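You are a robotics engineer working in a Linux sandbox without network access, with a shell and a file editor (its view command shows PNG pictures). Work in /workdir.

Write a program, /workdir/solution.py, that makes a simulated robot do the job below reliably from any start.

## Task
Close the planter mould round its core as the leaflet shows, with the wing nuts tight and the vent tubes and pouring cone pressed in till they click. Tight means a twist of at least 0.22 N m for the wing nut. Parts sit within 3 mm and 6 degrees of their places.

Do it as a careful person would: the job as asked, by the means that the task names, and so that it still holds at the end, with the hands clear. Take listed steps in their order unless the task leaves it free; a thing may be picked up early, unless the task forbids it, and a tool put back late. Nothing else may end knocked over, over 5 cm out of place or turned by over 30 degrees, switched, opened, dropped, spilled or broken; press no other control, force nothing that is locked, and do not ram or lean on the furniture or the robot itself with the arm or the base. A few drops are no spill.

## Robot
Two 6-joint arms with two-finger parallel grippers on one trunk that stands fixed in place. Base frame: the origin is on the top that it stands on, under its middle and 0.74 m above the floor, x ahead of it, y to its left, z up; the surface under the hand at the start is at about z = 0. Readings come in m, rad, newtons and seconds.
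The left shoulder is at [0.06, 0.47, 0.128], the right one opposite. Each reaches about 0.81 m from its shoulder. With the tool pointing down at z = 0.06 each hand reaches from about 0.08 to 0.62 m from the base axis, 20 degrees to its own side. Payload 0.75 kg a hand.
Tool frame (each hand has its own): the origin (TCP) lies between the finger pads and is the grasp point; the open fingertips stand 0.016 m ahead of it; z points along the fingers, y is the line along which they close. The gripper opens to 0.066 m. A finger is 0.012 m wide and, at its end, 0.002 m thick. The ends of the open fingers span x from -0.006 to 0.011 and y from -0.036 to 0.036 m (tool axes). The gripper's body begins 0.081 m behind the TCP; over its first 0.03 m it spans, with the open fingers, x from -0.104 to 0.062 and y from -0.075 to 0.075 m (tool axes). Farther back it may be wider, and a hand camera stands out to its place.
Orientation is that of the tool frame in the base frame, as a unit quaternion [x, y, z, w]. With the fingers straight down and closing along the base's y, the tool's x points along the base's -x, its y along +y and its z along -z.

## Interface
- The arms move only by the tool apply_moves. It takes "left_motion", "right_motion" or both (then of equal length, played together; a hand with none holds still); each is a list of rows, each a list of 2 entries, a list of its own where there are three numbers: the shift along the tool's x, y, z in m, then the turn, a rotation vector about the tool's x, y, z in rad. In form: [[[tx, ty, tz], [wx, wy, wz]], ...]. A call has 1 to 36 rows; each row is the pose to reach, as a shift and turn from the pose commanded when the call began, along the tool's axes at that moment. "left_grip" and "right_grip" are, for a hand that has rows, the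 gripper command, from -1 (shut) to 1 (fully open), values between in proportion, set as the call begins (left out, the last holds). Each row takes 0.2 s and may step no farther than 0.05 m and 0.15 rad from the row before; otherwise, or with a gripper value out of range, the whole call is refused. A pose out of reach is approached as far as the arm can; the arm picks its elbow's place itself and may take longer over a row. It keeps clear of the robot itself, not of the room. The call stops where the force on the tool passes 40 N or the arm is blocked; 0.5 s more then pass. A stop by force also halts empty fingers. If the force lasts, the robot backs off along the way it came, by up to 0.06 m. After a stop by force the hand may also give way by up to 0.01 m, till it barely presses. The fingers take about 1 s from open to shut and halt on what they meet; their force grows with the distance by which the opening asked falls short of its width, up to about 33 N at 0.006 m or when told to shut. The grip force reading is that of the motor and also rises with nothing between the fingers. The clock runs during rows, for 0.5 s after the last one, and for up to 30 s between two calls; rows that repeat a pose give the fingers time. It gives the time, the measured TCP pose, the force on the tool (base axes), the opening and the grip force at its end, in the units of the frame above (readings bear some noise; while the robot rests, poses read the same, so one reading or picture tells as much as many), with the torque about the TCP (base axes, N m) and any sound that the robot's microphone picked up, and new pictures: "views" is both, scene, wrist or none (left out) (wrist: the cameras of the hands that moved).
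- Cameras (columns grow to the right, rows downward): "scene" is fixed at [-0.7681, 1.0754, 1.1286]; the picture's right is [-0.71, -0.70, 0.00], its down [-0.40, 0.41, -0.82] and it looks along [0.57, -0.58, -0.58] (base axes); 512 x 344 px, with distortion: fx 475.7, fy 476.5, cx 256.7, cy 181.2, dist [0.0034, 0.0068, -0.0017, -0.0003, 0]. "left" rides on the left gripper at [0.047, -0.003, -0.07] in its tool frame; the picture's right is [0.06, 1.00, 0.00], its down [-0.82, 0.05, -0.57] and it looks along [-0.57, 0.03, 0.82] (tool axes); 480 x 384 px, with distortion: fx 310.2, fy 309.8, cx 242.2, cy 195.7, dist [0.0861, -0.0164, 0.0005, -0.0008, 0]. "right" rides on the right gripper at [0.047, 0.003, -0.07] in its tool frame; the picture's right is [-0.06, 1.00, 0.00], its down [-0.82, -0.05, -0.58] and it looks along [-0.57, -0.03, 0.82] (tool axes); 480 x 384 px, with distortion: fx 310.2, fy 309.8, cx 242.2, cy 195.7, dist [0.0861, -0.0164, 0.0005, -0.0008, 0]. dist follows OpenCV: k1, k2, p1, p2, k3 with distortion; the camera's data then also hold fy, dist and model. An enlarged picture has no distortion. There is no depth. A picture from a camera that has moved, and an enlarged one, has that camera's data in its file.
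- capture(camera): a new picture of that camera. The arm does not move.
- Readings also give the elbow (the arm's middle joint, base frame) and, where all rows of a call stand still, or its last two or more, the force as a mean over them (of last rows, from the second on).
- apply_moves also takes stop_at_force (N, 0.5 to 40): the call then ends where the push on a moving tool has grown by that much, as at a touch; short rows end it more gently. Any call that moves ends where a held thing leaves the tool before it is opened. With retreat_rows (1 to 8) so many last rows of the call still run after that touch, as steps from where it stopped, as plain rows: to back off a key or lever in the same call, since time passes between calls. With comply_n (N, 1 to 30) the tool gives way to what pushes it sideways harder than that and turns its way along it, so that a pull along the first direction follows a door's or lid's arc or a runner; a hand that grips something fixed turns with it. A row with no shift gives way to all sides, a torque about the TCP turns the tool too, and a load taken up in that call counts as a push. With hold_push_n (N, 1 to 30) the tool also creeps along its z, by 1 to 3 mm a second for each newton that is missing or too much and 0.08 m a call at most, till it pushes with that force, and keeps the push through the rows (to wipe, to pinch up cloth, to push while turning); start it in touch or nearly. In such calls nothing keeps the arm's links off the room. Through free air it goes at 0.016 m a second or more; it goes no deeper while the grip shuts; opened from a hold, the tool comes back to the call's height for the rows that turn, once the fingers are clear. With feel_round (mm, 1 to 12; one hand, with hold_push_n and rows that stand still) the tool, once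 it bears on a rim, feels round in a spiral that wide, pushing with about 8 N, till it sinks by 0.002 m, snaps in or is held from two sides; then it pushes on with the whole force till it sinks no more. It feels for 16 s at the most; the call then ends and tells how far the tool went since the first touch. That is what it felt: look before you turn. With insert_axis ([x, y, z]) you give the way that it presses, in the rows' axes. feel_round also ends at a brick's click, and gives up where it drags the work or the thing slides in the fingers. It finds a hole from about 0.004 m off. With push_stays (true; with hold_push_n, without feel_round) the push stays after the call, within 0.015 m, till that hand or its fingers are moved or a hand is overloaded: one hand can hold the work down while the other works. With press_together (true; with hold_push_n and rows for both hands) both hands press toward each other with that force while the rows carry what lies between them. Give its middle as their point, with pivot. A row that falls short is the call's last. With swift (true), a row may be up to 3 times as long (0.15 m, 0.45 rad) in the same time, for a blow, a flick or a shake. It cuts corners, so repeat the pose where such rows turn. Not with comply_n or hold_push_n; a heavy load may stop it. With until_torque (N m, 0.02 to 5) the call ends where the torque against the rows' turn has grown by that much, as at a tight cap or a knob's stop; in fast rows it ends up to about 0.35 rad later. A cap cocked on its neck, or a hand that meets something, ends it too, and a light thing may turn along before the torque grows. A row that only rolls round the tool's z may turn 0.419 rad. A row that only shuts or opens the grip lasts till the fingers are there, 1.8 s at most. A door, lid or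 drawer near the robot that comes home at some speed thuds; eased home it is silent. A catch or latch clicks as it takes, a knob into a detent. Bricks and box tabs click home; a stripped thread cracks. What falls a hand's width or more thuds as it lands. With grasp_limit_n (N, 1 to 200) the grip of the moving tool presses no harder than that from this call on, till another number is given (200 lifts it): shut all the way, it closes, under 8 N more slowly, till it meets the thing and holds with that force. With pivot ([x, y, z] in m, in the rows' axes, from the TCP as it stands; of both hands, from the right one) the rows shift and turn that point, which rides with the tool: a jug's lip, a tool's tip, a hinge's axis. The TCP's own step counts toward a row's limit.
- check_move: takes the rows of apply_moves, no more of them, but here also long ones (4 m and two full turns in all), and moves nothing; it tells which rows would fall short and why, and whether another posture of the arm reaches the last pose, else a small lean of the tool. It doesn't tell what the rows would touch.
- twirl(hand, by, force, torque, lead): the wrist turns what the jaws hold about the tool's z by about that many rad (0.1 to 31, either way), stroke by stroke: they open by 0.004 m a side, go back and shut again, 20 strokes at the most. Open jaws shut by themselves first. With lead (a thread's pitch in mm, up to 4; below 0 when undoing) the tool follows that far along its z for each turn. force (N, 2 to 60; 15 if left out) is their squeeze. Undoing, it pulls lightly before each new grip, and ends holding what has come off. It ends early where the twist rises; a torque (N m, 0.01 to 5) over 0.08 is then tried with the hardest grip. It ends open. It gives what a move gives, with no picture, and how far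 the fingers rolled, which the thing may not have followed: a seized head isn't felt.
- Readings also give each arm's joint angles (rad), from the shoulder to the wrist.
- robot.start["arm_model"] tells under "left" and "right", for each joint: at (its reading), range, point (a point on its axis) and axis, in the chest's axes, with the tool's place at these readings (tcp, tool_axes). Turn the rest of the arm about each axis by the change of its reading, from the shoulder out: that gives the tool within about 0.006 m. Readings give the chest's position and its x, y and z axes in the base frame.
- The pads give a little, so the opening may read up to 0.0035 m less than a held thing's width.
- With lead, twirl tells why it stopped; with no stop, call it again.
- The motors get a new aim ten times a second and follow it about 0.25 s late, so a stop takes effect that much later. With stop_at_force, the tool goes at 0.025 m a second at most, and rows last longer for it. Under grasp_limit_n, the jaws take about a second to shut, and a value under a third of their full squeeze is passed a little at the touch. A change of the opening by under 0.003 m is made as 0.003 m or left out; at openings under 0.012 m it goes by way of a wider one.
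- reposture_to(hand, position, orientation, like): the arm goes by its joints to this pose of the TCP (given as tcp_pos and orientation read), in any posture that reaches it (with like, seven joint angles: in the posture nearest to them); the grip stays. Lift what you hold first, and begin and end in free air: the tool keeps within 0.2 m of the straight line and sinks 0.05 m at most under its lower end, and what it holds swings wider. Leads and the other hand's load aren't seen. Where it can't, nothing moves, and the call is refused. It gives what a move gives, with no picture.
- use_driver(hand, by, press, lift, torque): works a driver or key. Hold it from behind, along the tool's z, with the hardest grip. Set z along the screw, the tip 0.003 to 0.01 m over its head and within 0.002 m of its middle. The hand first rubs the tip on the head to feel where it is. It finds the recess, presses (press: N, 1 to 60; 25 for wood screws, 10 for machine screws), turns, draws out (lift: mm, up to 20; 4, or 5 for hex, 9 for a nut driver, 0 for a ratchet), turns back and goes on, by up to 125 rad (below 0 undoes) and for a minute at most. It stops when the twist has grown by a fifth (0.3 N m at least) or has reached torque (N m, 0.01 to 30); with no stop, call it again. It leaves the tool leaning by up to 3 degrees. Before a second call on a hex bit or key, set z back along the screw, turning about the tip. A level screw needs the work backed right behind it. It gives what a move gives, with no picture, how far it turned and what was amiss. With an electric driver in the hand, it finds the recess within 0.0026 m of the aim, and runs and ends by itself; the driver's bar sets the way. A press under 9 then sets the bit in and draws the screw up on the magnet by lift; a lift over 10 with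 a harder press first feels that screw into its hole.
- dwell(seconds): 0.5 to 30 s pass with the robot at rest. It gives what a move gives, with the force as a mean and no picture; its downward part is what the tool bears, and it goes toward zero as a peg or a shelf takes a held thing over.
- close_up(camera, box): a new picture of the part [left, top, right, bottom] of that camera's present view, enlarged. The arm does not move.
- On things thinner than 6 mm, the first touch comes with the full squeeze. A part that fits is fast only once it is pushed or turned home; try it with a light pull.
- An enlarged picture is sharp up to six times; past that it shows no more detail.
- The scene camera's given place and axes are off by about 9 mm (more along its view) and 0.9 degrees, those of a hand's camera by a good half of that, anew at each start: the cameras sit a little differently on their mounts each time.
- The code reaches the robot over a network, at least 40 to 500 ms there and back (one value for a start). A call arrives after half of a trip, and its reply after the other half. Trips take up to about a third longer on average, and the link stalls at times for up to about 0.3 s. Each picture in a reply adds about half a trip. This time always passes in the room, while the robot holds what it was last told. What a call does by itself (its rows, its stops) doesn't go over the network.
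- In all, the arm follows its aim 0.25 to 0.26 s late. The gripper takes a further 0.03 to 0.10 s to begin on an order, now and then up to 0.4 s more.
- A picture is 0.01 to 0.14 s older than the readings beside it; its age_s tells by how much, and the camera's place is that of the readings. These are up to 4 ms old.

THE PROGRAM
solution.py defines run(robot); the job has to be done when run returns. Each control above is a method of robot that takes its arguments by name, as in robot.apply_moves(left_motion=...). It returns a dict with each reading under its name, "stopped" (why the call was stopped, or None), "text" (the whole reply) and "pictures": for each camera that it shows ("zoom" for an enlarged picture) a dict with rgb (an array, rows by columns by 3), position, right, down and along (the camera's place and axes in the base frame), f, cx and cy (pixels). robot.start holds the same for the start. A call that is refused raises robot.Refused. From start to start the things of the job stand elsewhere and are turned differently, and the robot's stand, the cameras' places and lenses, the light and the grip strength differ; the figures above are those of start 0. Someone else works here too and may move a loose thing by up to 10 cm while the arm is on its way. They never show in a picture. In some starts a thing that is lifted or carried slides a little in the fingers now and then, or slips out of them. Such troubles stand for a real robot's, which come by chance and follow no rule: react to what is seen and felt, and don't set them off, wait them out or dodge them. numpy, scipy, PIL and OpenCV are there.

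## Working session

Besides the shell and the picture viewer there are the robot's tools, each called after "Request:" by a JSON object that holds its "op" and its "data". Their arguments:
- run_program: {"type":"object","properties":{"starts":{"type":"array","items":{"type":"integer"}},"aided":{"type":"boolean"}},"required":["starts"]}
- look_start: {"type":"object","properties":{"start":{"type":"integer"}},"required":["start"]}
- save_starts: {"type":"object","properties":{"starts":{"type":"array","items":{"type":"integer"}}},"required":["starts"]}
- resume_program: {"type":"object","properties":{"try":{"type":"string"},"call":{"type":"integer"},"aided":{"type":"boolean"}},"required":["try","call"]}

Start 0 reads:
time_s: 0.0
left_tcp_pos: [0.353, 0.2246, 0.2398]
left_orientation: [0.001, 1.0, 0.007, -0.008]
left_ft_force: [-0.4, 0.2, -0.1]
left_torque: [0.01, 0.01, -0.03]
left_finger_gap: 0.0659
left_gripper_force: 0.0
left_joint angles: [0.698, 0.094, 0.0, 1.415, 0.0, 1.655, 0.695]
left_elbow: [0.1268, 0.414, 0.4209]
right_tcp_pos: [0.338, -0.099, 0.2176]
right_orientation: [-0.004, 1.0, -0.009, -0.007]
right_ft_force: [-0.2, 0.3, 1.0]
right_torque: [-0.01, -0.04, -0.01]
right_finger_gap: 0.0659
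right_gripper_force: 0.1
right_joint angles: [0.929, 0.393, 0.0, 1.061, 0.0, 1.71, 0.92]
right_elbow: [0.1621, -0.3341, 0.382]
chest position: [0.0002, -0.0001, 0.1279]
chest axes: [[1.0, 0.0004, 0.0], [-0.0004, 1.0, 0.0], [0.0, 0.0, 1.0]]
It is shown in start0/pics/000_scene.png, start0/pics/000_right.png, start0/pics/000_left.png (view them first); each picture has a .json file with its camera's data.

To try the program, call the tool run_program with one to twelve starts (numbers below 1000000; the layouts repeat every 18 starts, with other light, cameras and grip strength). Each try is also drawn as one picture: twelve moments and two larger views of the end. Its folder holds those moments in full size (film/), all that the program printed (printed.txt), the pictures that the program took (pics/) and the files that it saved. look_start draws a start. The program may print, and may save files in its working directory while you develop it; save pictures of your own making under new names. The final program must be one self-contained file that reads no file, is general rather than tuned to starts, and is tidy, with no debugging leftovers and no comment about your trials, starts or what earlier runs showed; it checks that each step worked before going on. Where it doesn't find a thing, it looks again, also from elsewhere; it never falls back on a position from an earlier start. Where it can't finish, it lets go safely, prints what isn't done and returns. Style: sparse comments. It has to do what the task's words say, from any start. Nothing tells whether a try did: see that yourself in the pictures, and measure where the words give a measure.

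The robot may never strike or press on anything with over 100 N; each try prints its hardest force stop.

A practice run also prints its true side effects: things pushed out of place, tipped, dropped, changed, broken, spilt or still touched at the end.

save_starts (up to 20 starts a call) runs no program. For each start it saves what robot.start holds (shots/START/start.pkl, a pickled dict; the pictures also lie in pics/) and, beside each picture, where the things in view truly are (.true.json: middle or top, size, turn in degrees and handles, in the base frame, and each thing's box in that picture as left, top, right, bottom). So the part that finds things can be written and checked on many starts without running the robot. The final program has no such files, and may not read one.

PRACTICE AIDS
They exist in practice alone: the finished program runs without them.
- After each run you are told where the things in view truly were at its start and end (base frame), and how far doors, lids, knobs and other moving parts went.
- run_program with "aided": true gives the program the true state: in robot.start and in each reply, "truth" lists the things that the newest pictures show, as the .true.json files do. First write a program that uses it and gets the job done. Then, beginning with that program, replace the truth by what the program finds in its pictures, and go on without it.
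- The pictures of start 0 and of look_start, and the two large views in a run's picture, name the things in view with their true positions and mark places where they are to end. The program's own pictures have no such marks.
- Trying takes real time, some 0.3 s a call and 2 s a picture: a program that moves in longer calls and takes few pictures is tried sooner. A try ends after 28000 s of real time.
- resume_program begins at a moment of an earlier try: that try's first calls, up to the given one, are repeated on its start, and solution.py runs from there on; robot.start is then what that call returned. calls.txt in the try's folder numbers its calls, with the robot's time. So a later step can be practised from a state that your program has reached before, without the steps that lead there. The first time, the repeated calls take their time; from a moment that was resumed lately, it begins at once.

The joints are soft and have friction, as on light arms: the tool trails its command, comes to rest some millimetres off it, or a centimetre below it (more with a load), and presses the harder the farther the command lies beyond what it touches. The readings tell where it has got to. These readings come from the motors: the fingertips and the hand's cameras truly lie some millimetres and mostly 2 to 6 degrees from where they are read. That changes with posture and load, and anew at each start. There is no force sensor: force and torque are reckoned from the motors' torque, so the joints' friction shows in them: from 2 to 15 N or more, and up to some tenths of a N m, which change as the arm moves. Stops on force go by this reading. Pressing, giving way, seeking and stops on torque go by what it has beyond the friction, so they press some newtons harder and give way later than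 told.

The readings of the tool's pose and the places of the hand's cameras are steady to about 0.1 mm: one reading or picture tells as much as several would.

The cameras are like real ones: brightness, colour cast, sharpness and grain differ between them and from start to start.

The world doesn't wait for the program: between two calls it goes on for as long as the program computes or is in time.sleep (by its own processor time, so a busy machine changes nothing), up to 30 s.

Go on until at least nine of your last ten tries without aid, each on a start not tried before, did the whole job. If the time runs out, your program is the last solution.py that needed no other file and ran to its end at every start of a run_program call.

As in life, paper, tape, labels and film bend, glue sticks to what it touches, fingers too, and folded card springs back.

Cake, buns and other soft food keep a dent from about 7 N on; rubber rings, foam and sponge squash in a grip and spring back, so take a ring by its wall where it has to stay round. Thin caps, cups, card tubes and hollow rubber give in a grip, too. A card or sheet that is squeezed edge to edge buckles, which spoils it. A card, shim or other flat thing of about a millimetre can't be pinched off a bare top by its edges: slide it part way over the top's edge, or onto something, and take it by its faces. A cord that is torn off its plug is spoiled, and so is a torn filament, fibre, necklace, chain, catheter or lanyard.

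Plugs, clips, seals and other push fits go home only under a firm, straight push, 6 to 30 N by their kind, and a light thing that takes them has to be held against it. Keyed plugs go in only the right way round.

```bash
cd /workdir; ls -laR . | head -50; cat start0/pics/*.json; nproc; free -g; python3 -c "import cv2, scipy, numpy; print(cv2.__version__, scipy.__version__, numpy.__version__)"; pip list 2>/dev/null
```

```text
.:
total 16
drwxr-xr-x  4 agent agent 4096 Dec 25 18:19 .
drwxr-xr-x 22 root  root  4096 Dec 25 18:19 ..
drwxr-xr-x  2 agent agent 4096 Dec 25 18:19 pics
drwxr-xr-x  3 agent agent 4096 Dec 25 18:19 start0

./pics:
total 8
drwxr-xr-x 2 agent agent 4096 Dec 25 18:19 .
drwxr-xr-x 4 agent agent 4096 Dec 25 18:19 ..

./start0:
total 12
drwxr-xr-x 3 agent agent 4096 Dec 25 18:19 .
drwxr-xr-x 4 agent agent 4096 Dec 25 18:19 ..
drwxr-xr-x 2 agent agent 4096 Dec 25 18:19 pics

./start0/pics:
total 728
drwxr-xr-x 2 agent agent   4096 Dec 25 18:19 .
drwxr-xr-x 3 agent agent   4096 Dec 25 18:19 ..
-rw-r--r-- 1 agent agent    275 Jan  1  1970 000_left.json
-rw-r--r-- 1 agent agent 193501 Jan  1  1970 000_left.png
-rw-r--r-- 1 agent agent    279 Jan  1  1970 000_right.json
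-rw-r--r-- 1 agent agent 242786 Jan  1  1970 000_right.png
-rw-r--r-- 1 agent agent    279 Jan  1  1970 000_scene.json
-rw-r--r-- 1 agent agent 279126 Jan  1  1970 000_scene.png
{"position": [0.3064, 0.2206, 0.3107], "right": [-0.0583, 0.9982, 0.0161], "down": [0.8258, 0.039, 0.5626], "along": [0.5609, 0.0461, -0.8266], "f": 310.2, "cx": 242.2, "cy": 195.7, "fy": 309.8, "dist": [0.0861, -0.0164, 0.0005, -0.0008, 0], "model": "radial", "age_s": 0.02}{"position": [0.2924, -0.0952, 0.2886], "right": [0.0512, 0.9985, -0.0171], "down": [0.8246, -0.0326, 0.5648], "along": [0.5634, -0.0431, -0.825], "f": 310.2, "cx": 242.2, "cy": 195.7, "fy": 309.8, "dist": [0.0861, -0.0164, 0.0005, -0.0008, 0], "model": "radial", "age_s": 0.026}{"position": [-0.7681, 1.0754, 1.1286], "right": [-0.7142, -0.6999, 0.0], "down": [-0.4031, 0.4113, -0.8175], "along": [0.5722, -0.5839, -0.5759], "f": 475.7, "cx": 256.7, "cy": 181.2, "fy": 476.5, "dist": [0.0034, 0.0068, -0.0017, -0.0003, 0], "model": "radial", "age_s": 0.081}2
               total        used        free      shared  buff/cache   available
Mem:               3           0           3           0           0           3
Swap:              0           0           0
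4.12.0 1.16.1 2.3.5
```

View /workdir/start0/pics/000_scene.png

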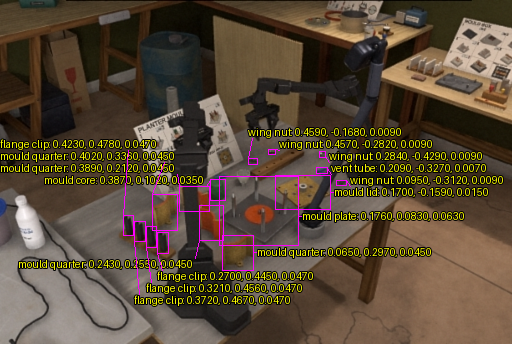

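View /workdir/start0/pics/000_right.png

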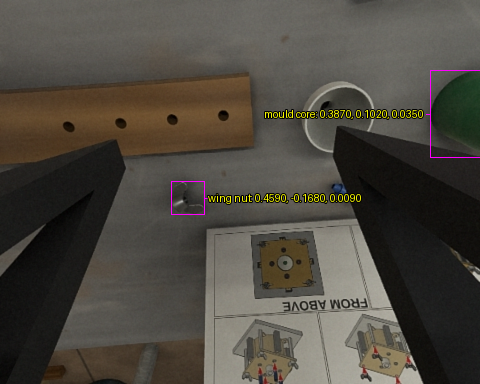

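View /workdir/start0/pics/000_left.png

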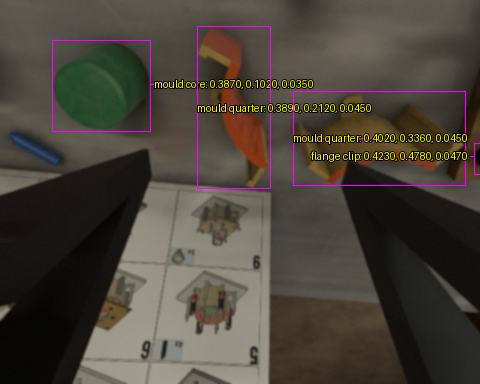

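Request:
{"op": "save_starts", "data": {"starts": [0,1,2,3,4,5,6,7,8,9,10,11,12,13,14,15,16,17]}}

```text
shots/0: start.pkl, pics/000_scene.true.json, pics/000_right.true.json, pics/000_left.true.json
shots/1: start.pkl, pics/000_scene.true.json, pics/000_right.true.json, pics/000_left.true.json
shots/2: start.pkl, pics/000_scene.true.json, pics/000_right.true.json, pics/000_left.true.json
shots/3: start.pkl, pics/000_scene.true.json, pics/000_right.true.json, pics/000_left.true.json
shots/4: start.pkl, pics/000_scene.true.json, pics/000_right.true.json, pics/000_left.true.json
shots/5: start.pkl, pics/000_scene.true.json, pics/000_right.true.json, pics/000_left.true.json
shots/6: start.pkl, pics/000_scene.true.json, pics/000_right.true.json, pics/000_left.true.json
shots/7: start.pkl, pics/000_scene.true.json, pics/000_right.true.json, pics/000_left.true.json
shots/8: start.pkl, pics/000_scene.true.json, pics/000_right.true.json, pics/000_left.true.json
shots/9: start.pkl, pics/000_scene.true.json, pics/000_right.true.json, pics/000_left.true.json
shots/10: start.pkl, pics/000_scene.true.json, pics/000_right.true.json, pics/000_left.true.json
shots/11: start.pkl, pics/000_scene.true.json, pics/000_right.true.json, pics/000_left.true.json
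shots/12: start.pkl, pics/000_scene.true.json, pics/000_right.true.json, pics/000_left.true.json
shots/13: start.pkl, pics/000_scene.true.json, pics/000_right.true.json, pics/000_left.true.json
shots/14: start.pkl, pics/000_scene.true.json, pics/000_right.true.json, pics/000_left.true.json
shots/15: start.pkl, pics/000_scene.true.json, pics/000_right.true.json, pics/000_left.true.json
shots/16: start.pkl, pics/000_scene.true.json, pics/000_right.true.json, pics/000_left.true.json
shots/17: start.pkl, pics/000_scene.true.json, pics/000_right.true.json, pics/000_left.true.json
```

Request:
{"op": "look_start", "data": {"start": 1}}

```text
time_s: 0.0
left_tcp_pos: [0.321, 0.1481, 0.2559]
left_orientation: [0.002, 1.0, 0.007, -0.005]
left_ft_force: [-0.1, 0.6, 0.3]
left_torque: [0.01, 0.0, -0.01]
left_finger_gap: 0.066
left_gripper_force: 0.1
left_joint angles: [0.89, 0.215, 0.0, 1.199, 0.0, 1.747, 0.885]
left_elbow: [0.137, 0.3751, 0.4089]
right_tcp_pos: [0.2779, -0.0748, 0.2735]
right_orientation: [-0.004, 1.0, -0.009, -0.005]
right_ft_force: [-0.2, -1.3, -0.8]
right_torque: [0.03, -0.04, 0.01]
right_finger_gap: 0.066
right_gripper_force: 0.1
right_joint angles: [1.066, 0.391, 0.0, 0.874, 0.002, 1.897, 1.058]
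right_elbow: [0.142, -0.322, 0.383]
chest position: [0.0, 0.0001, 0.1279]
chest axes: [[1.0, 0.0004, 0.0], [-0.0004, 1.0, 0.0], [0.0, 0.0, 1.0]]
pictures: runs/002_start1/pics/000_scene.png, runs/002_start1/pics/000_right.png, runs/002_start1/pics/000_left.png
```

```bash
cd /workdir; ls shots/0 shots/0/pics runs/*; cat shots/0/pics/000_scene.true.json; echo; cat shots/0/pics/000_left.true.json; echo; python3 -c "
import pickle
d=pickle.load(open('shots/0/start.pkl','rb'))
for k,v in d.items():
    if k=='pictures':
        for c,p in v.items(): print(c,{a:(b.shape if a=='rgb' else b) for a,b in p.items()})
    else: print(k,repr(v))
"
```

```text
runs/002_start1:
pics

shots/0:
pics
start.pkl

shots/0/pics:
000_left.json
000_left.png
000_left.true.json
000_right.json
000_right.png
000_right.true.json
000_scene.json
000_scene.png
000_scene.true.json
{"time_s": 0.0, "things": [{"name": "mould plate", "centre": [0.176, 0.083, 0.063], "size": [0.21, 0.21, 0.126], "yaw": 97.0, "tilt": 0, "foot_top_z": [0.0, 0.126], "box": [219, 176, 298, 245]}, {"name": "mould core", "centre": [0.387, 0.102, 0.035], "size": [0.058, 0.056, 0.069], "yaw": -165.0, "tilt": 0, "foot_top_z": [0.0, 0.069], "box": [210, 179, 225, 200]}, {"name": "mould quarter", "centre": [0.243, 0.255, 0.045], "size": [0.043, 0.119, 0.09], "yaw": -94.0, "tilt": 0, "foot_top_z": [0.0, 0.09], "box": [199, 205, 223, 240]}, {"name": "flange clip", "centre": [0.27, 0.445, 0.047], "size": [0.017, 0.021, 0.084], "yaw": 102.0, "tilt": 0, "foot_top_z": [0.005, 0.089], "box": [157, 232, 168, 253]}, {"name": "mould quarter", "centre": [0.389, 0.212, 0.045], "size": [0.043, 0.119, 0.09], "yaw": -67.0, "tilt": 0, "foot_top_z": [0.0, 0.09], "box": [179, 186, 209, 211]}, {"name": "flange clip", "centre": [0.321, 0.456, 0.047],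 "size": [0.017, 0.021, 0.084], "yaw": 102.0, "tilt": 0, "foot_top_z": [0.005, 0.089], "box": [146, 226, 156, 247]}, {"name": "mould quarter", "centre": [0.065, 0.297, 0.045], "size": [0.043, 0.119, 0.09], "yaw": 167.0, "tilt": 0, "foot_top_z": [0.0, 0.09], "box": [222, 235, 253, 270]}, {"name": "flange clip", "centre": [0.372, 0.467, 0.047], "size": [0.017, 0.021, 0.084], "yaw": 102.0, "tilt": 0, "foot_top_z": [0.005, 0.089], "box": [134, 221, 145, 241]}, {"name": "mould quarter", "centre": [0.402, 0.336, 0.045], "size": [0.043, 0.119, 0.09], "yaw": -165.0, "tilt": 0, "foot_top_z": [0.0, 0.09], "box": [152, 194, 177, 230]}, {"name": "flange clip", "centre": [0.423, 0.478, 0.047], "size": [0.017, 0.021, 0.084], "yaw": 102.0, "tilt": 0, "foot_top_z": [0.005, 0.089], "box": [123, 215, 133, 235]}, {"name": "mould lid", "centre": [0.17, -0.159, 0.015], "size": [0.156, 0.156, 0.03], "yaw": -101.0, "tilt": 0, "foot_top_z": [0.0, 0.03], "box": [275, 175, 330, 209]}, {"name": "wing nut", "centre": [0.457, -0.282, 0.009], "size": [0.04, 0.018, 0.023], "yaw": -13.0, "tilt": 90, "foot_top_z": [0.0, 0.018], "box": [268, 149, 275, 154]}, {"name": "vent tube", "centre": [0.209, -0.327, 0.007], "size": [0.013, 0.013, 0.049], "yaw": 79.0, "tilt": 90, "foot_top_z": [0.0, 0.013], "box": [316, 167, 327, 173]}, {"name": "wing nut", "centre": [0.284, -0.429, 0.009], "size": [0.04, 0.018, 0.023], "yaw": -66.0, "tilt": 90, "foot_top_z": [0.0, 0.018], "box": [319, 151, 325, 157]}, {"name": "wing nut", "centre": [0.459, -0.168, 0.009], "size": [0.04, 0.018, 0.023], "yaw": -155.0, "tilt": 90, "foot_top_z": [0.0, 0.018], "box": [248, 158, 257, 164]}, {"name": "wing nut", "centre": [0.095, -0.312, 0.009], "size": [0.04, 0.018, 0.023], "yaw": 49.0, "tilt": 90, "foot_top_z": [0.0, 0.018], "box": [336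, 180, 346, 185]}]}
{"time_s": 0.0, "things": [{"name": "mould plate", "centre": [0.176, 0.083, 0.063], "size": [0.21, 0.21, 0.126], "yaw": 97.0, "tilt": 0, "foot_top_z": [0.0, 0.126]}, {"name": "mould core", "centre": [0.387, 0.102, 0.035], "size": [0.058, 0.056, 0.069], "yaw": -165.0, "tilt": 0, "foot_top_z": [0.0, 0.069], "box": [52, 40, 150, 131]}, {"name": "mould quarter", "centre": [0.243, 0.255, 0.045], "size": [0.043, 0.119, 0.09], "yaw": -94.0, "tilt": 0, "foot_top_z": [0.0, 0.09]}, {"name": "flange clip", "centre": [0.27, 0.445, 0.047], "size": [0.017, 0.021, 0.084], "yaw": 102.0, "tilt": 0, "foot_top_z": [0.005, 0.089]}, {"name": "mould quarter", "centre": [0.389, 0.212, 0.045], "size": [0.043, 0.119, 0.09], "yaw": -67.0, "tilt": 0, "foot_top_z": [0.0, 0.09], "box": [197, 26, 270, 188]}, {"name": "flange clip", "centre": [0.321, 0.456, 0.047], "size": [0.017, 0.021, 0.084], "yaw": 102.0, "tilt": 0, "foot_top_z": [0.005, 0.089]}, {"name": "mould quarter", "centre": [0.065, 0.297, 0.045], "size": [0.043, 0.119, 0.09], "yaw": 167.0, "tilt": 0, "foot_top_z": [0.0, 0.09]}, {"name": "flange clip", "centre": [0.372, 0.467, 0.047], "size": [0.017, 0.021, 0.084], "yaw": 102.0, "tilt": 0, "foot_top_z": [0.005, 0.089]}, {"name": "mould quarter", "centre": [0.402, 0.336, 0.045], "size": [0.043, 0.119, 0.09], "yaw": -165.0, "tilt": 0, "foot_top_z": [0.0, 0.09], "box": [293, 91, 465, 185]}, {"name": "flange clip", "centre": [0.423, 0.478, 0.047], "size": [0.017, 0.021, 0.084], "yaw": 102.0, "tilt": 0, "foot_top_z": [0.005, 0.089], "box": [474, 143, 491, 174]}, {"name": "mould lid", "centre": [0.17, -0.159, 0.015], "size": [0.156, 0.156, 0.03], "yaw": -101.0, "tilt": 0, "foot_top_z": [0.0, 0.03]}, {"name": "wing nut", "centre": [0.457, -0.282, 0.009], "size": [0.04, 0.018, 0.023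], "yaw": -13.0, "tilt": 90, "foot_top_z": [0.0, 0.018]}, {"name": "vent tube", "centre": [0.209, -0.327, 0.007], "size": [0.013, 0.013, 0.049], "yaw": 79.0, "tilt": 90, "foot_top_z": [0.0, 0.013]}, {"name": "wing nut", "centre": [0.284, -0.429, 0.009], "size": [0.04, 0.018, 0.023], "yaw": -66.0, "tilt": 90, "foot_top_z": [0.0, 0.018]}, {"name": "wing nut", "centre": [0.459, -0.168, 0.009], "size": [0.04, 0.018, 0.023], "yaw": -155.0, "tilt": 90, "foot_top_z": [0.0, 0.018]}, {"name": "wing nut", "centre": [0.095, -0.312, 0.009], "size": [0.04, 0.018, 0.023], "yaw": 49.0, "tilt": 90, "foot_top_z": [0.0, 0.018]}]}
stopped None
text 'time_s: 0.0\nleft_tcp_pos: [0.353, 0.2246, 0.2398]\nleft_orientation: [0.001, 1.0, 0.007, -0.008]\nleft_ft_force: [-0.4, 0.2, -0.1]\nleft_torque: [0.01, 0.01, -0.03]\nleft_finger_gap: 0.0659\nleft_gripper_force: 0.0\nleft_joint angles: [0.698, 0.094, 0.0, 1.415, 0.0, 1.655, 0.695]\nleft_elbow: [0.1268, 0.414, 0.4209]\nright_tcp_pos: [0.338, -0.099, 0.2176]\nright_orientation: [-0.004, 1.0, -0.009, -0.007]\nright_ft_force: [-0.2, 0.3, 1.0]\nright_torque: [-0.01, -0.04, -0.01]\nright_finger_gap: 0.0659\nright_gripper_force: 0.1\nright_joint angles: [0.929, 0.393, 0.0, 1.061, 0.0, 1.71, 0.92]\nright_elbow: [0.1621, -0.3341, 0.382]\nchest position: [0.0002, -0.0001, 0.1279]\nchest axes: [[1.0, 0.0004, 0.0], [-0.0004, 1.0, 0.0], [0.0, 0.0, 1.0]]'
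time_s 0.0
left_tcp_pos [0.353, 0.2246, 0.2398]
left_orientation [0.001, 1.0, 0.007, -0.008]
left_ft_force [-0.4, 0.2, -0.1]
left_torque [0.01, 0.01, -0.03]
left_finger_gap 0.0659
left_gripper_force 0.0
left_joint angles [0.698, 0.094, 0.0, 1.415, 0.0, 1.655, 0.695]
left_elbow [0.1268, 0.414, 0.4209]
right_tcp_pos [0.338, -0.099, 0.2176]
right_orientation [-0.004, 1.0, -0.009, -0.007]
right_ft_force [-0.2, 0.3, 1.0]
right_torque [-0.01, -0.04, -0.01]
right_finger_gap 0.0659
right_gripper_force 0.1
right_joint angles [0.929, 0.393, 0.0, 1.061, 0.0, 1.71, 0.92]
right_elbow [0.1621, -0.3341, 0.382]
chest position [0.0002, -0.0001, 0.1279]
chest axes [[1.0, 0.0004, 0.0], [-0.0004, 1.0, 0.0], [0.0, 0.0, 1.0]]
scene {'position': array([-0.7681,  1.0754,  1.1286]), 'right': array([-0.7142, -0.6999,  0.    ]), 'down': array([-0.4031,  0.4113, -0.8175]), 'along': array([ 0.5722, -0.5839, -0.5759]), 'f': 475.7, 'cx': 256.7, 'cy': 181.2, 'fy': 476.5, 'dist': array([ 0.0034,  0.0068, -0.0017, -0.0003,  0.    ]), 'model': 'radial', 'age_s': 0.081, 'rgb': (344, 512, 3)}
right {'position': array([ 0.2924, -0.0952,  0.2886]), 'right': array([ 0.0512,  0.9985, -0.0171]), 'down': array([ 0.8246, -0.0326,  0.5648]), 'along': array([ 0.5634, -0.0431, -0.825 ]), 'f': 310.2, 'cx': 242.2, 'cy': 195.7, 'fy': 309.8, 'dist': array([ 0.0861, -0.0164,  0.0005, -0.0008,  0.    ]), 'model': 'radial', 'age_s': 0.026, 'rgb': (384, 480, 3)}
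left {'position': array([0.3064, 0.2206, 0.3107]), 'right': array([-0.0583,  0.9982,  0.0161]), 'down': array([0.8258, 0.039 , 0.5626]), 'along': array([ 0.5609,  0.0461, -0.8266]), 'f': 310.2, 'cx': 242.2, 'cy': 195.7, 'fy': 309.8, 'dist': array([ 0.0861, -0.0164,  0.0005, -0.0008,  0.    ]), 'model': 'radial', 'age_s': 0.02, 'rgb': (384, 480, 3)}
arm_model {'left': {'at': [0.69761, 0.09355, 0.0, 1.41564, -0.00017, 1.6544, 0.69464], 'range': [[-3.05433, 3.05433], [-1.81514, 1.22173], [0.0, 0.0], [0.03491, 3.10669], [-3.05433, 3.05433], [-1.8326, 2.19911], [-3.05433, 3.05433]], 'point': [[0.06, 0.47, -0.048], [0.06, 0.47, 0.0], [0.06, 0.47, 0.0], [0.1269, 0.4139, 0.2932], [0.2799, 0.2857, 0.3054], [0.3564, 0.2215, 0.3116], [0.3546, 0.223, 0.2069]], 'axis': [[0.0, 0.0, -1.0], [0.6424, 0.7664, 0.0], [0.0, 0.0, 0.0], [0.6424, 0.7664, 0.0], [-0.7649, 0.6412, -0.0614], [0.6424, 0.7664, 0.0002], [0.0169, -0.0144, 0.9998]], 'slides': [False, False, False, False, False, False, False], 'tcp': [0.3531, 0.2244, 0.1119], 'tool_axes': [[-0.9999, 0.0021, 0.0161], [0.0023, 0.9999, 0.0144], [-0.0161, 0.0144, -0.9998]]}, 'right': {'at': [0.92782, 0.39322, 0.0, 1.06099, 0.00087, 1.70972, 0.91944], 'range': [[-3.05433, 3.05433], [-1.81514, 1.22173], [0.0, 0.0], [0.03491, 3.10669], [-3.05433, 3.05433], [-1.8326, 2.19911], [-3.05433, 3.05433]], 'point': [[0.06, -0.47, -0.048], [0.06, -0.47, 0.0], [0.06, -0.47, 0.0], [0.1619, -0.334, 0.2543], [0.281, -0.175, 0.2776], [0.3406, -0.0955, 0.2892], [0.3391, -0.0973, 0.1845]], 'axis': [[0.0, 0.0, 1.0], [-0.8003, 0.5996, 0.0], [0.0, 0.0, 0.0], [-0.8003, 0.5996, 0.0], [0.5955, 0.7949, 0.1164], [-0.8004, 0.5995, 0.0008], [-0.014, -0.0173, -0.9998]], 'slides': [False, False, False, False, False, False, False], 'tcp': [0.3378, -0.099, 0.0895], 'tool_axes':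 [[-0.9999, -0.0076, 0.0133], [-0.0078, 0.9998, -0.0172], [-0.0132, -0.0173, -0.9998]]}}
```

View /workdir/runs/002_start1/pics/000_scene.png

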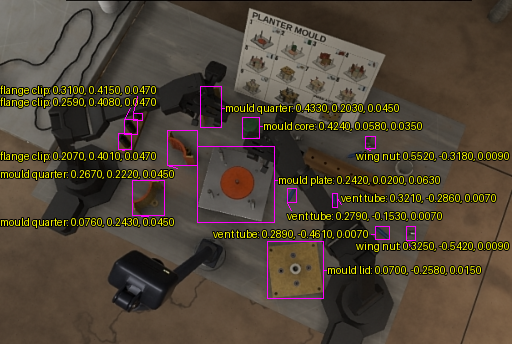

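```bash
cd /workdir; mkdir -p tmp; python3 -c "
import pickle, numpy as np, cv2, json
ims=[]
for s in range(18):
    d=pickle.load(open(f'shots/{s}/start.pkl','rb'))
    p=d['pictures']['scene']
    im=p['rgb'][:,:,::-1].copy()
    print(s, im.shape, p['position'], p['f'], d['left_tcp_pos'], d['right_tcp_pos'], d['chest position'], d['pictures']['left']['rgb'].shape, d['pictures']['left']['f'], d['arm_model']['left']['point'][0])
    im=cv2.resize(im,(640,430))
    cv2.putText(im,str(s),(5,25),0,1,(0,255,255),2)
    ims.append(im)
for k in range(2):
    cv2.imwrite(f'tmp/scenes{k}.png',np.vstack([np.hstack(ims[k*9+i*3:k*9+i*3+3]) for i in range(3)]))
"
python3 -c "
import json
for s in range(18):
    T={}
    for c in ['scene','left','right']:
        for t in json.load(open(f'/workdir/shots/{s}/pics/000_{c}.true.json'))['things']:
            T[(t['name'],tuple(t['centre']))]=t
    print('---',s)
    for k in sorted(T):
        t=T[k]; print('  ',t['name'],t['centre'],t['size'],t['yaw'],t['tilt'],t['foot_top_z'],{a:b for a,b in t.items() if a not in ('name','centre','size','yaw','tilt','foot_top_z','box')} or '')
" > tmp/truth.txt; head -120 tmp/truth.txt
```

```text
0 (344, 512, 3) [-0.7681  1.0754  1.1286] 475.7 [0.353, 0.2246, 0.2398] [0.338, -0.099, 0.2176] [0.0002, -0.0001, 0.1279] (384, 480, 3) 310.2 [0.06, 0.47, -0.048]
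1 (344, 512, 3) [-0.0839 -0.1868  1.4822] 475.7 [0.321, 0.1481, 0.2559] [0.2779, -0.0748, 0.2735] [0.0, 0.0001, 0.1279] (384, 480, 3) 310.2 [0.06, 0.47, -0.048]
2 (344, 512, 3) [0.0792 0.0824 1.1235] 359.2 [0.3136, 0.164, 0.2699] [0.3355, -0.1036, 0.2171] [-0.0002, -0.0001, 0.1278] (384, 480, 3) 310.2 [0.06, 0.47, -0.048]
3 (344, 512, 3) [-0.0687  0.3676  1.4681] 356.3 [0.3355, 0.1086, 0.218] [0.3122, -0.1665, 0.2567] [-0.0001, -0.0, 0.1279] (384, 480, 3) 310.2 [0.06, 0.47, -0.048]
4 (344, 512, 3) [-0.0791  0.047   1.4603] 475.7 [0.312, 0.1663, 0.2806] [0.2712, -0.0971, 0.269] [-0.0001, -0.0, 0.1279] (384, 480, 3) 310.2 [0.06, 0.47, -0.048]
5 (344, 512, 3) [ 0.0824 -0.2634  1.0813] 333.2 [0.371, 0.1907, 0.2182] [0.3307, -0.1208, 0.2181] [0.0, 0.0, 0.128] (384, 480, 3) 310.2 [0.06, 0.47, -0.048]
6 (344, 512, 3) [0.0679 0.154  1.1485] 342.9 [0.3209, 0.1491, 0.2573] [0.3243, -0.1367, 0.2185] [-0.0, -0.0001, 0.128] (384, 480, 3) 310.2 [0.06, 0.47, -0.048]
7 (344, 512, 3) [0.0815 0.153  1.0694] 290.7 [0.3192, 0.1526, 0.2754] [0.33, -0.1227, 0.2624] [0.0001, -0.0, 0.128] (384, 480, 3) 310.2 [0.06, 0.47, -0.048]
8 (344, 512, 3) [ 0.0321 -0.2136  1.1401] 368.1 [0.3049, 0.2875, 0.3184] [0.2871, -0.0006, 0.2154] [0.0001, 0.0, 0.1279] (384, 480, 3) 310.2 [0.06, 0.47, -0.048]
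9 (344, 512, 3) [0.0153 0.3193 1.1406] 271.1 [0.3266, 0.1346, 0.2418] [0.3954, -0.4715, 0.2375] [0.0001, -0.0001, 0.128] (384, 480, 3) 310.2 [0.06, 0.47, -0.048]
10 (344, 512, 3) [-0.2757 -0.0701  1.3976] 472.6 [0.3, 0.1883, 0.2646] [0.3492, -0.0386, 0.2158] [-0.0001, 0.0, 0.1279] (384, 480, 3) 310.2 [0.06, 0.47, -0.048]
11 (344, 512, 3) [ 0.0841 -0.1287  1.1173] 299.9 [0.3401, 0.091, 0.2163] [0.3653, -0.2514, 0.2176] [0.0001, -0.0, 0.128] (384, 480, 3) 310.2 [0.06, 0.47, -0.048]
12 (344, 512, 3) [ 0.01   -0.2278  1.1207] 329.4 [0.3163, 0.2754, 0.3344] [0.3408, -0.0869, 0.2172] [0.0001, 0.0001, 0.1281] (384, 480, 3) 310.2 [0.06, 0.47, -0.048]
13 (344, 512, 3) [ 0.0046 -0.0513  1.1051] 408.7 [0.3289, 0.1289, 0.2465] [0.3334, -0.1115, 0.2412] [-0.0001, -0.0001, 0.1279] (384, 480, 3) 310.2 [0.06, 0.47, -0.048]
14 (344, 512, 3) [-0.2574 -0.7699  1.2339] 475.7 [0.4298, 0.3802, 0.2181] [0.3777, -0.6455, 0.2056] [-0.0001, 0.0, 0.1279] (384, 480, 3) 310.2 [0.06, 0.47, -0.048]
15 (344, 512, 3) [0.0274 0.1199 1.132 ] 388.1 [0.3745, 0.185, 0.2174] [0.2778, -0.0728, 0.2483] [0.0, -0.0, 0.1281] (384, 480, 3) 310.2 [0.06, 0.47, -0.048]
16 (344, 512, 3) [-0.0935  0.0519  1.1597] 362.8 [0.3498, 0.2953, 0.2797] [0.2877, 0.0051, 0.2161] [-0.0001, 0.0002, 0.128] (384, 480, 3) 310.2 [0.06, 0.47, -0.048]
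17 (344, 512, 3) [-0.2304 -0.1464  1.387 ] 475.7 [0.3601, 0.3042, 0.2446] [0.3501, -0.0285, 0.2132] [0.0, -0.0, 0.1279] (384, 480, 3) 310.2 [0.06, 0.47, -0.048]
--- 0
   flange clip [0.27, 0.445, 0.047] [0.017, 0.021, 0.084] 102.0 0 [0.005, 0.089] 
   flange clip [0.321, 0.456, 0.047] [0.017, 0.021, 0.084] 102.0 0 [0.005, 0.089] 
   flange clip [0.372, 0.467, 0.047] [0.017, 0.021, 0.084] 102.0 0 [0.005, 0.089] 
   flange clip [0.423, 0.478, 0.047] [0.017, 0.021, 0.084] 102.0 0 [0.005, 0.089] 
   mould core [0.387, 0.102, 0.035] [0.058, 0.056, 0.069] -165.0 0 [0.0, 0.069] 
   mould lid [0.17, -0.159, 0.015] [0.156, 0.156, 0.03] -101.0 0 [0.0, 0.03] 
   mould plate [0.176, 0.083, 0.063] [0.21, 0.21, 0.126] 97.0 0 [0.0, 0.126] 
   mould quarter [0.065, 0.297, 0.045] [0.043, 0.119, 0.09] 167.0 0 [0.0, 0.09] 
   mould quarter [0.243, 0.255, 0.045] [0.043, 0.119, 0.09] -94.0 0 [0.0, 0.09] 
   mould quarter [0.389, 0.212, 0.045] [0.043, 0.119, 0.09] -67.0 0 [0.0, 0.09] 
   mould quarter [0.402, 0.336, 0.045] [0.043, 0.119, 0.09] -165.0 0 [0.0, 0.09] 
   vent tube [0.209, -0.327, 0.007] [0.013, 0.013, 0.049] 79.0 90 [0.0, 0.013] 
   wing nut [0.095, -0.312, 0.009] [0.04, 0.018, 0.023] 49.0 90 [0.0, 0.018] 
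   wing nut [0.284, -0.429, 0.009] [0.04, 0.018, 0.023] -66.0 90 [0.0, 0.018] 
   wing nut [0.457, -0.282, 0.009] [0.04, 0.018, 0.023] -13.0 90 [0.0, 0.018] 
   wing nut [0.459, -0.168, 0.009] [0.04, 0.018, 0.023] -155.0 90 [0.0, 0.018] 
--- 1
   flange clip [0.207, 0.401, 0.047] [0.017, 0.021, 0.084] 98.0 0 [0.005, 0.089] 
   flange clip [0.259, 0.408, 0.047] [0.017, 0.021, 0.084] 98.0 0 [0.005, 0.089] 
   flange clip [0.31, 0.415, 0.047] [0.017, 0.021, 0.084] 98.0 0 [0.005, 0.089] 
   flange clip [0.362, 0.422, 0.047] [0.017, 0.021, 0.084] 98.0 0 [0.005, 0.089] 
   mould core [0.424, 0.058, 0.035] [0.058, 0.056, 0.069] -76.0 0 [0.0, 0.069] 
   mould lid [0.07, -0.258, 0.015] [0.156, 0.156, 0.03] 31.0 0 [0.0, 0.03] 
   mould plate [0.242, 0.02, 0.063] [0.21, 0.21, 0.126] 102.0 0 [0.0, 0.126] 
   mould quarter [0.076, 0.243, 0.045] [0.043, 0.119, 0.09] -103.0 0 [0.0, 0.09] 
   mould quarter [0.267, 0.222, 0.045] [0.043, 0.119, 0.09] -24.0 0 [0.0, 0.09] 
   mould quarter [0.433, 0.203, 0.045] [0.043, 0.119, 0.09] -92.0 0 [0.0, 0.09] 
   mould quarter [0.436, 0.32, 0.045] [0.043, 0.119, 0.09] 73.0 0 [0.0, 0.09] 
   vent tube [0.279, -0.153, 0.007] [0.013, 0.013, 0.049] 175.0 90 [0.0, 0.013] 
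   vent tube [0.289, -0.461, 0.007] [0.013, 0.013, 0.049] -107.0 90 [0.0, 0.013] 
   vent tube [0.321, -0.286, 0.007] [0.013, 0.013, 0.049] -153.0 90 [0.0, 0.013] 
   wing nut [0.325, -0.542, 0.009] [0.04, 0.018, 0.023] -160.0 90 [0.0, 0.018] 
   wing nut [0.552, -0.318, 0.009] [0.04, 0.018, 0.023] 46.0 90 [0.0, 0.018] 
--- 2
   flange clip [0.228, 0.402, 0.047] [0.017, 0.021, 0.084] 105.0 0 [0.005, 0.089] 
   flange clip [0.329, 0.429, 0.047] [0.017, 0.021, 0.084] 105.0 0 [0.005, 0.089] 
   flange clip [0.379, 0.442, 0.047] [0.017, 0.021, 0.084] 105.0 0 [0.005, 0.089] 
   mould core [0.461, -0.077, 0.035] [0.058, 0.056, 0.069] 121.0 0 [0.0, 0.069] 
   mould lid [0.286, -0.197, 0.015] [0.156, 0.156, 0.03] -88.0 0 [0.0, 0.03] 
   mould plate [0.287, 0.007, 0.063] [0.21, 0.21, 0.126] 180.0 0 [0.0, 0.126] 
   mould quarter [0.101, 0.143, 0.045] [0.043, 0.119, 0.09] -170.0 0 [0.0, 0.09] 
   mould quarter [0.271, 0.214, 0.045] [0.043, 0.119, 0.09] 42.0 0 [0.0, 0.09] 
   mould quarter [0.381, 0.21, 0.045] [0.043, 0.119, 0.09] -9.0 0 [0.0, 0.09] 
   mould quarter [0.59, 0.389, 0.045] [0.043, 0.119, 0.09] 169.0 0 [0.0, 0.09] 
   vent tube [0.163, -0.224, 0.007] [0.013, 0.013, 0.049] 97.0 90 [0.0, 0.013] 
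   vent tube [0.211, -0.332, 0.007] [0.013, 0.013, 0.049] 133.0 90 [0.0, 0.013] 
   vent tube [0.494, 0.031, 0.006] [0.013, 0.013, 0.049] -87.0 90 [-0.002, 0.014] 
   wing nut [0.073, -0.323, 0.009] [0.04, 0.018, 0.023] 176.0 90 [0.0, 0.018] 
   wing nut [0.1, -0.267, 0.009] [0.04, 0.018, 0.023] 35.0 90 [0.0, 0.018] 
   wing nut [0.341, -0.316, 0.009] [0.04, 0.018, 0.023] 101.0 90 [0.0, 0.018] 
--- 3
   flange clip [0.305, 0.392, 0.047] [0.017, 0.021, 0.084] 95.0 0 [0.005, 0.089] 
   flange clip [0.356, 0.396, 0.047] [0.017, 0.021, 0.084] 95.0 0 [0.005, 0.089] 
   flange clip [0.408, 0.401, 0.047] [0.017, 0.021, 0.084] 95.0 0 [0.005, 0.089] 
   mould core [0.47, -0.034, 0.035] [0.058, 0.056, 0.069] -32.0 0 [0.0, 0.069] 
   mould lid [0.152, -0.24, 0.015] [0.156, 0.156, 0.03] 31.0 0 [0.0, 0.03] 
   mould plate [0.285, 0.02, 0.063] [0.21, 0.21, 0.126] 167.0 0 [0.0, 0.126] 
   mould quarter [0.022, 0.331, 0.045] [0.043, 0.119, 0.09] 49.0 0 [0.0, 0.09] 
   mould quarter [0.231, 0.222, 0.045] [0.043, 0.119, 0.09] -58.0 0 [0.0, 0.09] 
   mould quarter [0.408, 0.23, 0.045] [0.043, 0.119, 0.09] -45.0 0 [0.0, 0.09] 
   mould quarter [0.597, 0.331, 0.045] [0.043, 0.119, 0.09] -50.0 0 [0.0, 0.09] 
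   vent tube [0.309, -0.265, 0.007] [0.013, 0.013, 0.049] -132.0 90 [0.0, 0.013] 
   vent tube [0.332, -0.348, 0.007] [0.013, 0.013, 0.049] 136.0 90 [0.0, 0.013] 
   vent tube [0.354, -0.427, 0.007] [0.013, 0.013, 0.049] -93.0 90 [0.0, 0.013] 
   wing nut [0.327, -0.147, 0.009] [0.04, 0.018, 0.023] -90.0 90 [0.0, 0.018] 
   wing nut [0.51, -0.267, 0.009] [0.04, 0.018, 0.023] -19.0 90 [0.0, 0.018] 
   wing nut [0.517, -0.101, 0.009] [0.04, 0.018, 0.023] 174.0 90 [0.0, 0.018] 
--- 4
   flange clip [0.333, 0.433, 0.047] [0.017, 0.021, 0.084] 73.0 0 [0.005, 0.089] 
   flange clip [0.383, 0.418, 0.047] [0.017, 0.021, 0.084] 73.0 0 [0.005, 0.089] 
   flange clip [0.433, 0.404, 0.047] [0.017, 0.021, 0.084] 73.0 0 [0.005, 0.089] 
   flange clip [0.483, 0.389, 0.047] [0.017, 0.021, 0.084] 73.0 0 [0.005, 0.089] 
   mould core [0.446, 0.121, 0.035] [0.058, 0.056, 0.069] 13.0 0 [0.0, 0.069] 
   mould lid [0.293, -0.244, 0.015] [0.156, 0.156, 0.03] -91.0 0 [0.0, 0.03] 
   mould plate [0.213, 0.003, 0.063] [0.21, 0.21, 0.126] -65.0 0 [0.0, 0.126] 
   mould quarter [0.107, 0.262, 0.045] [0.043, 0.119, 0.09] -21.0 0 [0.0, 0.09] 
   mould quarter [0.299, 0.276, 0.045] [0.043, 0.119, 0.09] -113.0 0 [0.0, 0.09] 
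   mould quarter [0.464, 0.21, 0.045] [0.043, 0.119, 0.09] 80.0 0 [0.0, 0.09] 
   mould quarter [0.493, 0.298, 0.045] [0.043, 0.119, 0.09] -97.0 0 [0.0, 0.09] 
   vent tube [0.46, -0.215, 0.007] [0.013, 0.013, 0.049] -95.0 90 [0.0, 0.013] 
   vent tube [0.475, 0.063, 0.007] [0.013, 0.013, 0.049] -33.0 90 [0.0, 0.013] 
   vent tube [0.506, -0.201, 0.007] [0.013, 0.013, 0.049] -170.0 90 [0.0, 0.013] 
   wing nut [0.531, -0.371, 0.009] [0.04, 0.018, 0.023] 1.0 90 [0.0, 0.018] 
   wing nut [0.595, -0.357, 0.009] [0.04, 0.018, 0.023] 173.0 90 [0.0, 0.018] 
--- 5
   flange clip [0.223, 0.494, 0.047] [0.017, 0.021, 0.084] 72.0 0 [0.005, 0.089] 
   flange clip [0.272, 0.478, 0.047] [0.017, 0.021, 0.084] 72.0 0 [0.005, 0.089] 
   flange clip [0.322, 0.462, 0.047] [0.017, 0.021, 0.084] 72.0 0 [0.005, 0.089] 
   flange clip [0.371, 0.446, 0.047] [0.017, 0.021, 0.084] 72.0 0 [0.005, 0.089] 
   mould core [0.485, 0.042, 0.035] [0.058, 0.056, 0.069] 179.0 0 [0.0, 0.069] 
   mould lid [0.136, -0.138, 0.015] [0.156, 0.156, 0.03] -9.0 0 [0.0, 0.03] 
   mould plate [0.253, 0.092, 0.063] [0.21, 0.21, 0.126] 86.0 0 [0.0, 0.126] 
   mould quarter [0.054, 0.166, 0.045] [0.043, 0.119, 0.09] -43.0 0 [0.0, 0.09] 
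   mould quarter [0.172, 0.293, 0.045] [0.043, 0.119, 0.09] 14.0 0 [0.0, 0.09] 
   mould quarter [0.358, 0.291, 0.045] [0.043, 0.119, 0.09] -173.0 0 [0.0, 0.09] 
   mould quarter [0.452, 0.275, 0.045] [0.043, 0.119, 0.09] -151.0 0 [0.0, 0.09] 
   vent tube [0.457, -0.378, 0.007] [0.013, 0.013, 0.049] -109.0 90 [0.0, 0.013] 
   vent tube [0.493, -0.021, 0.007] [0.013, 0.013, 0.049] -32.0 90 [0.0, 0.013] 
   vent tube [0.494, -0.206, 0.007] [0.013, 0.013, 0.049] -92.0 90 [0.0, 0.013] 
   wing nut [0.07, -0.342, 0.009] [0.04, 0.018, 0.023] 80.0 90 [0.0, 0.018] 
   wing nut [0.601, -0.271, 0.009] [0.04, 0.018, 0.023] 122.0 90 [0.0, 0.018] 
--- 6
   flange clip [0.28, 0.386, 0.047] [0.017, 0.021, 0.084] 94.0 0 [0.005, 0.089] 
   flange clip [0.332, 0.389, 0.047] [0.017, 0.021, 0.084] 94.0 0 [0.005, 0.089] 
   flange clip [0.383, 0.393, 0.047] [0.017, 0.021, 0.084] 94.0 0 [0.005, 0.089] 
   mould core [0.447, 0.062, 0.035] [0.058, 0.056, 0.069] 159.0 0 [0.0, 0.069] 
   mould lid [0.256, -0.195, 0.015] [0.156, 0.156, 0.03] -104.0 0 [0.0, 0.03] 
   mould plate [0.246, 0.035, 0.063] [0.21, 0.21, 0.126] 85.0 0 [0.0, 0.126] 
   mould quarter [0.224, 0.216, 0.045] [0.043, 0.119, 0.09] 111.0 0 [0.0, 0.09] 
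   mould quarter [0.247, 0.481, 0.045] [0.043, 0.119, 0.09] 92.0 0 [0.0, 0.09] 
   mould quarter [0.412, 0.265, 0.045] [0.043, 0.119, 0.09] 74.0 0 [0.0, 0.09] 
   mould quarter [0.438, 0.163, 0.045] [0.043, 0.119, 0.09] 99.0 0 [0.0, 0.09] 
   vent tube [0.264, -0.321, 0.007] [0.013, 0.013, 0.049] -151.0 90 [0.0, 0.013] 
   vent tube [0.418, -0.043, 0.007] [0.013, 0.013, 0.049] 131.0 90 [0.0, 0.013] 
   vent tube [0.432, -0.473, 0.007] [0.013, 0.013, 0.049] 14.0 90 [0.0, 0.013] 
   wing nut [0.123, -0.346, 0.009] [0.04, 0.018, 0.023] -131.0 90 [0.0, 0.018] 
   wing nut [0.178, -0.386, 0.009] [0.04, 0.018, 0.023] 96.0 90 [0.0, 0.018] 
   wing nut [0.249, -0.443, 0.009] [0.04, 0.018, 0.023] 34.0 90 [0.0, 0.018] 
--- 7
```

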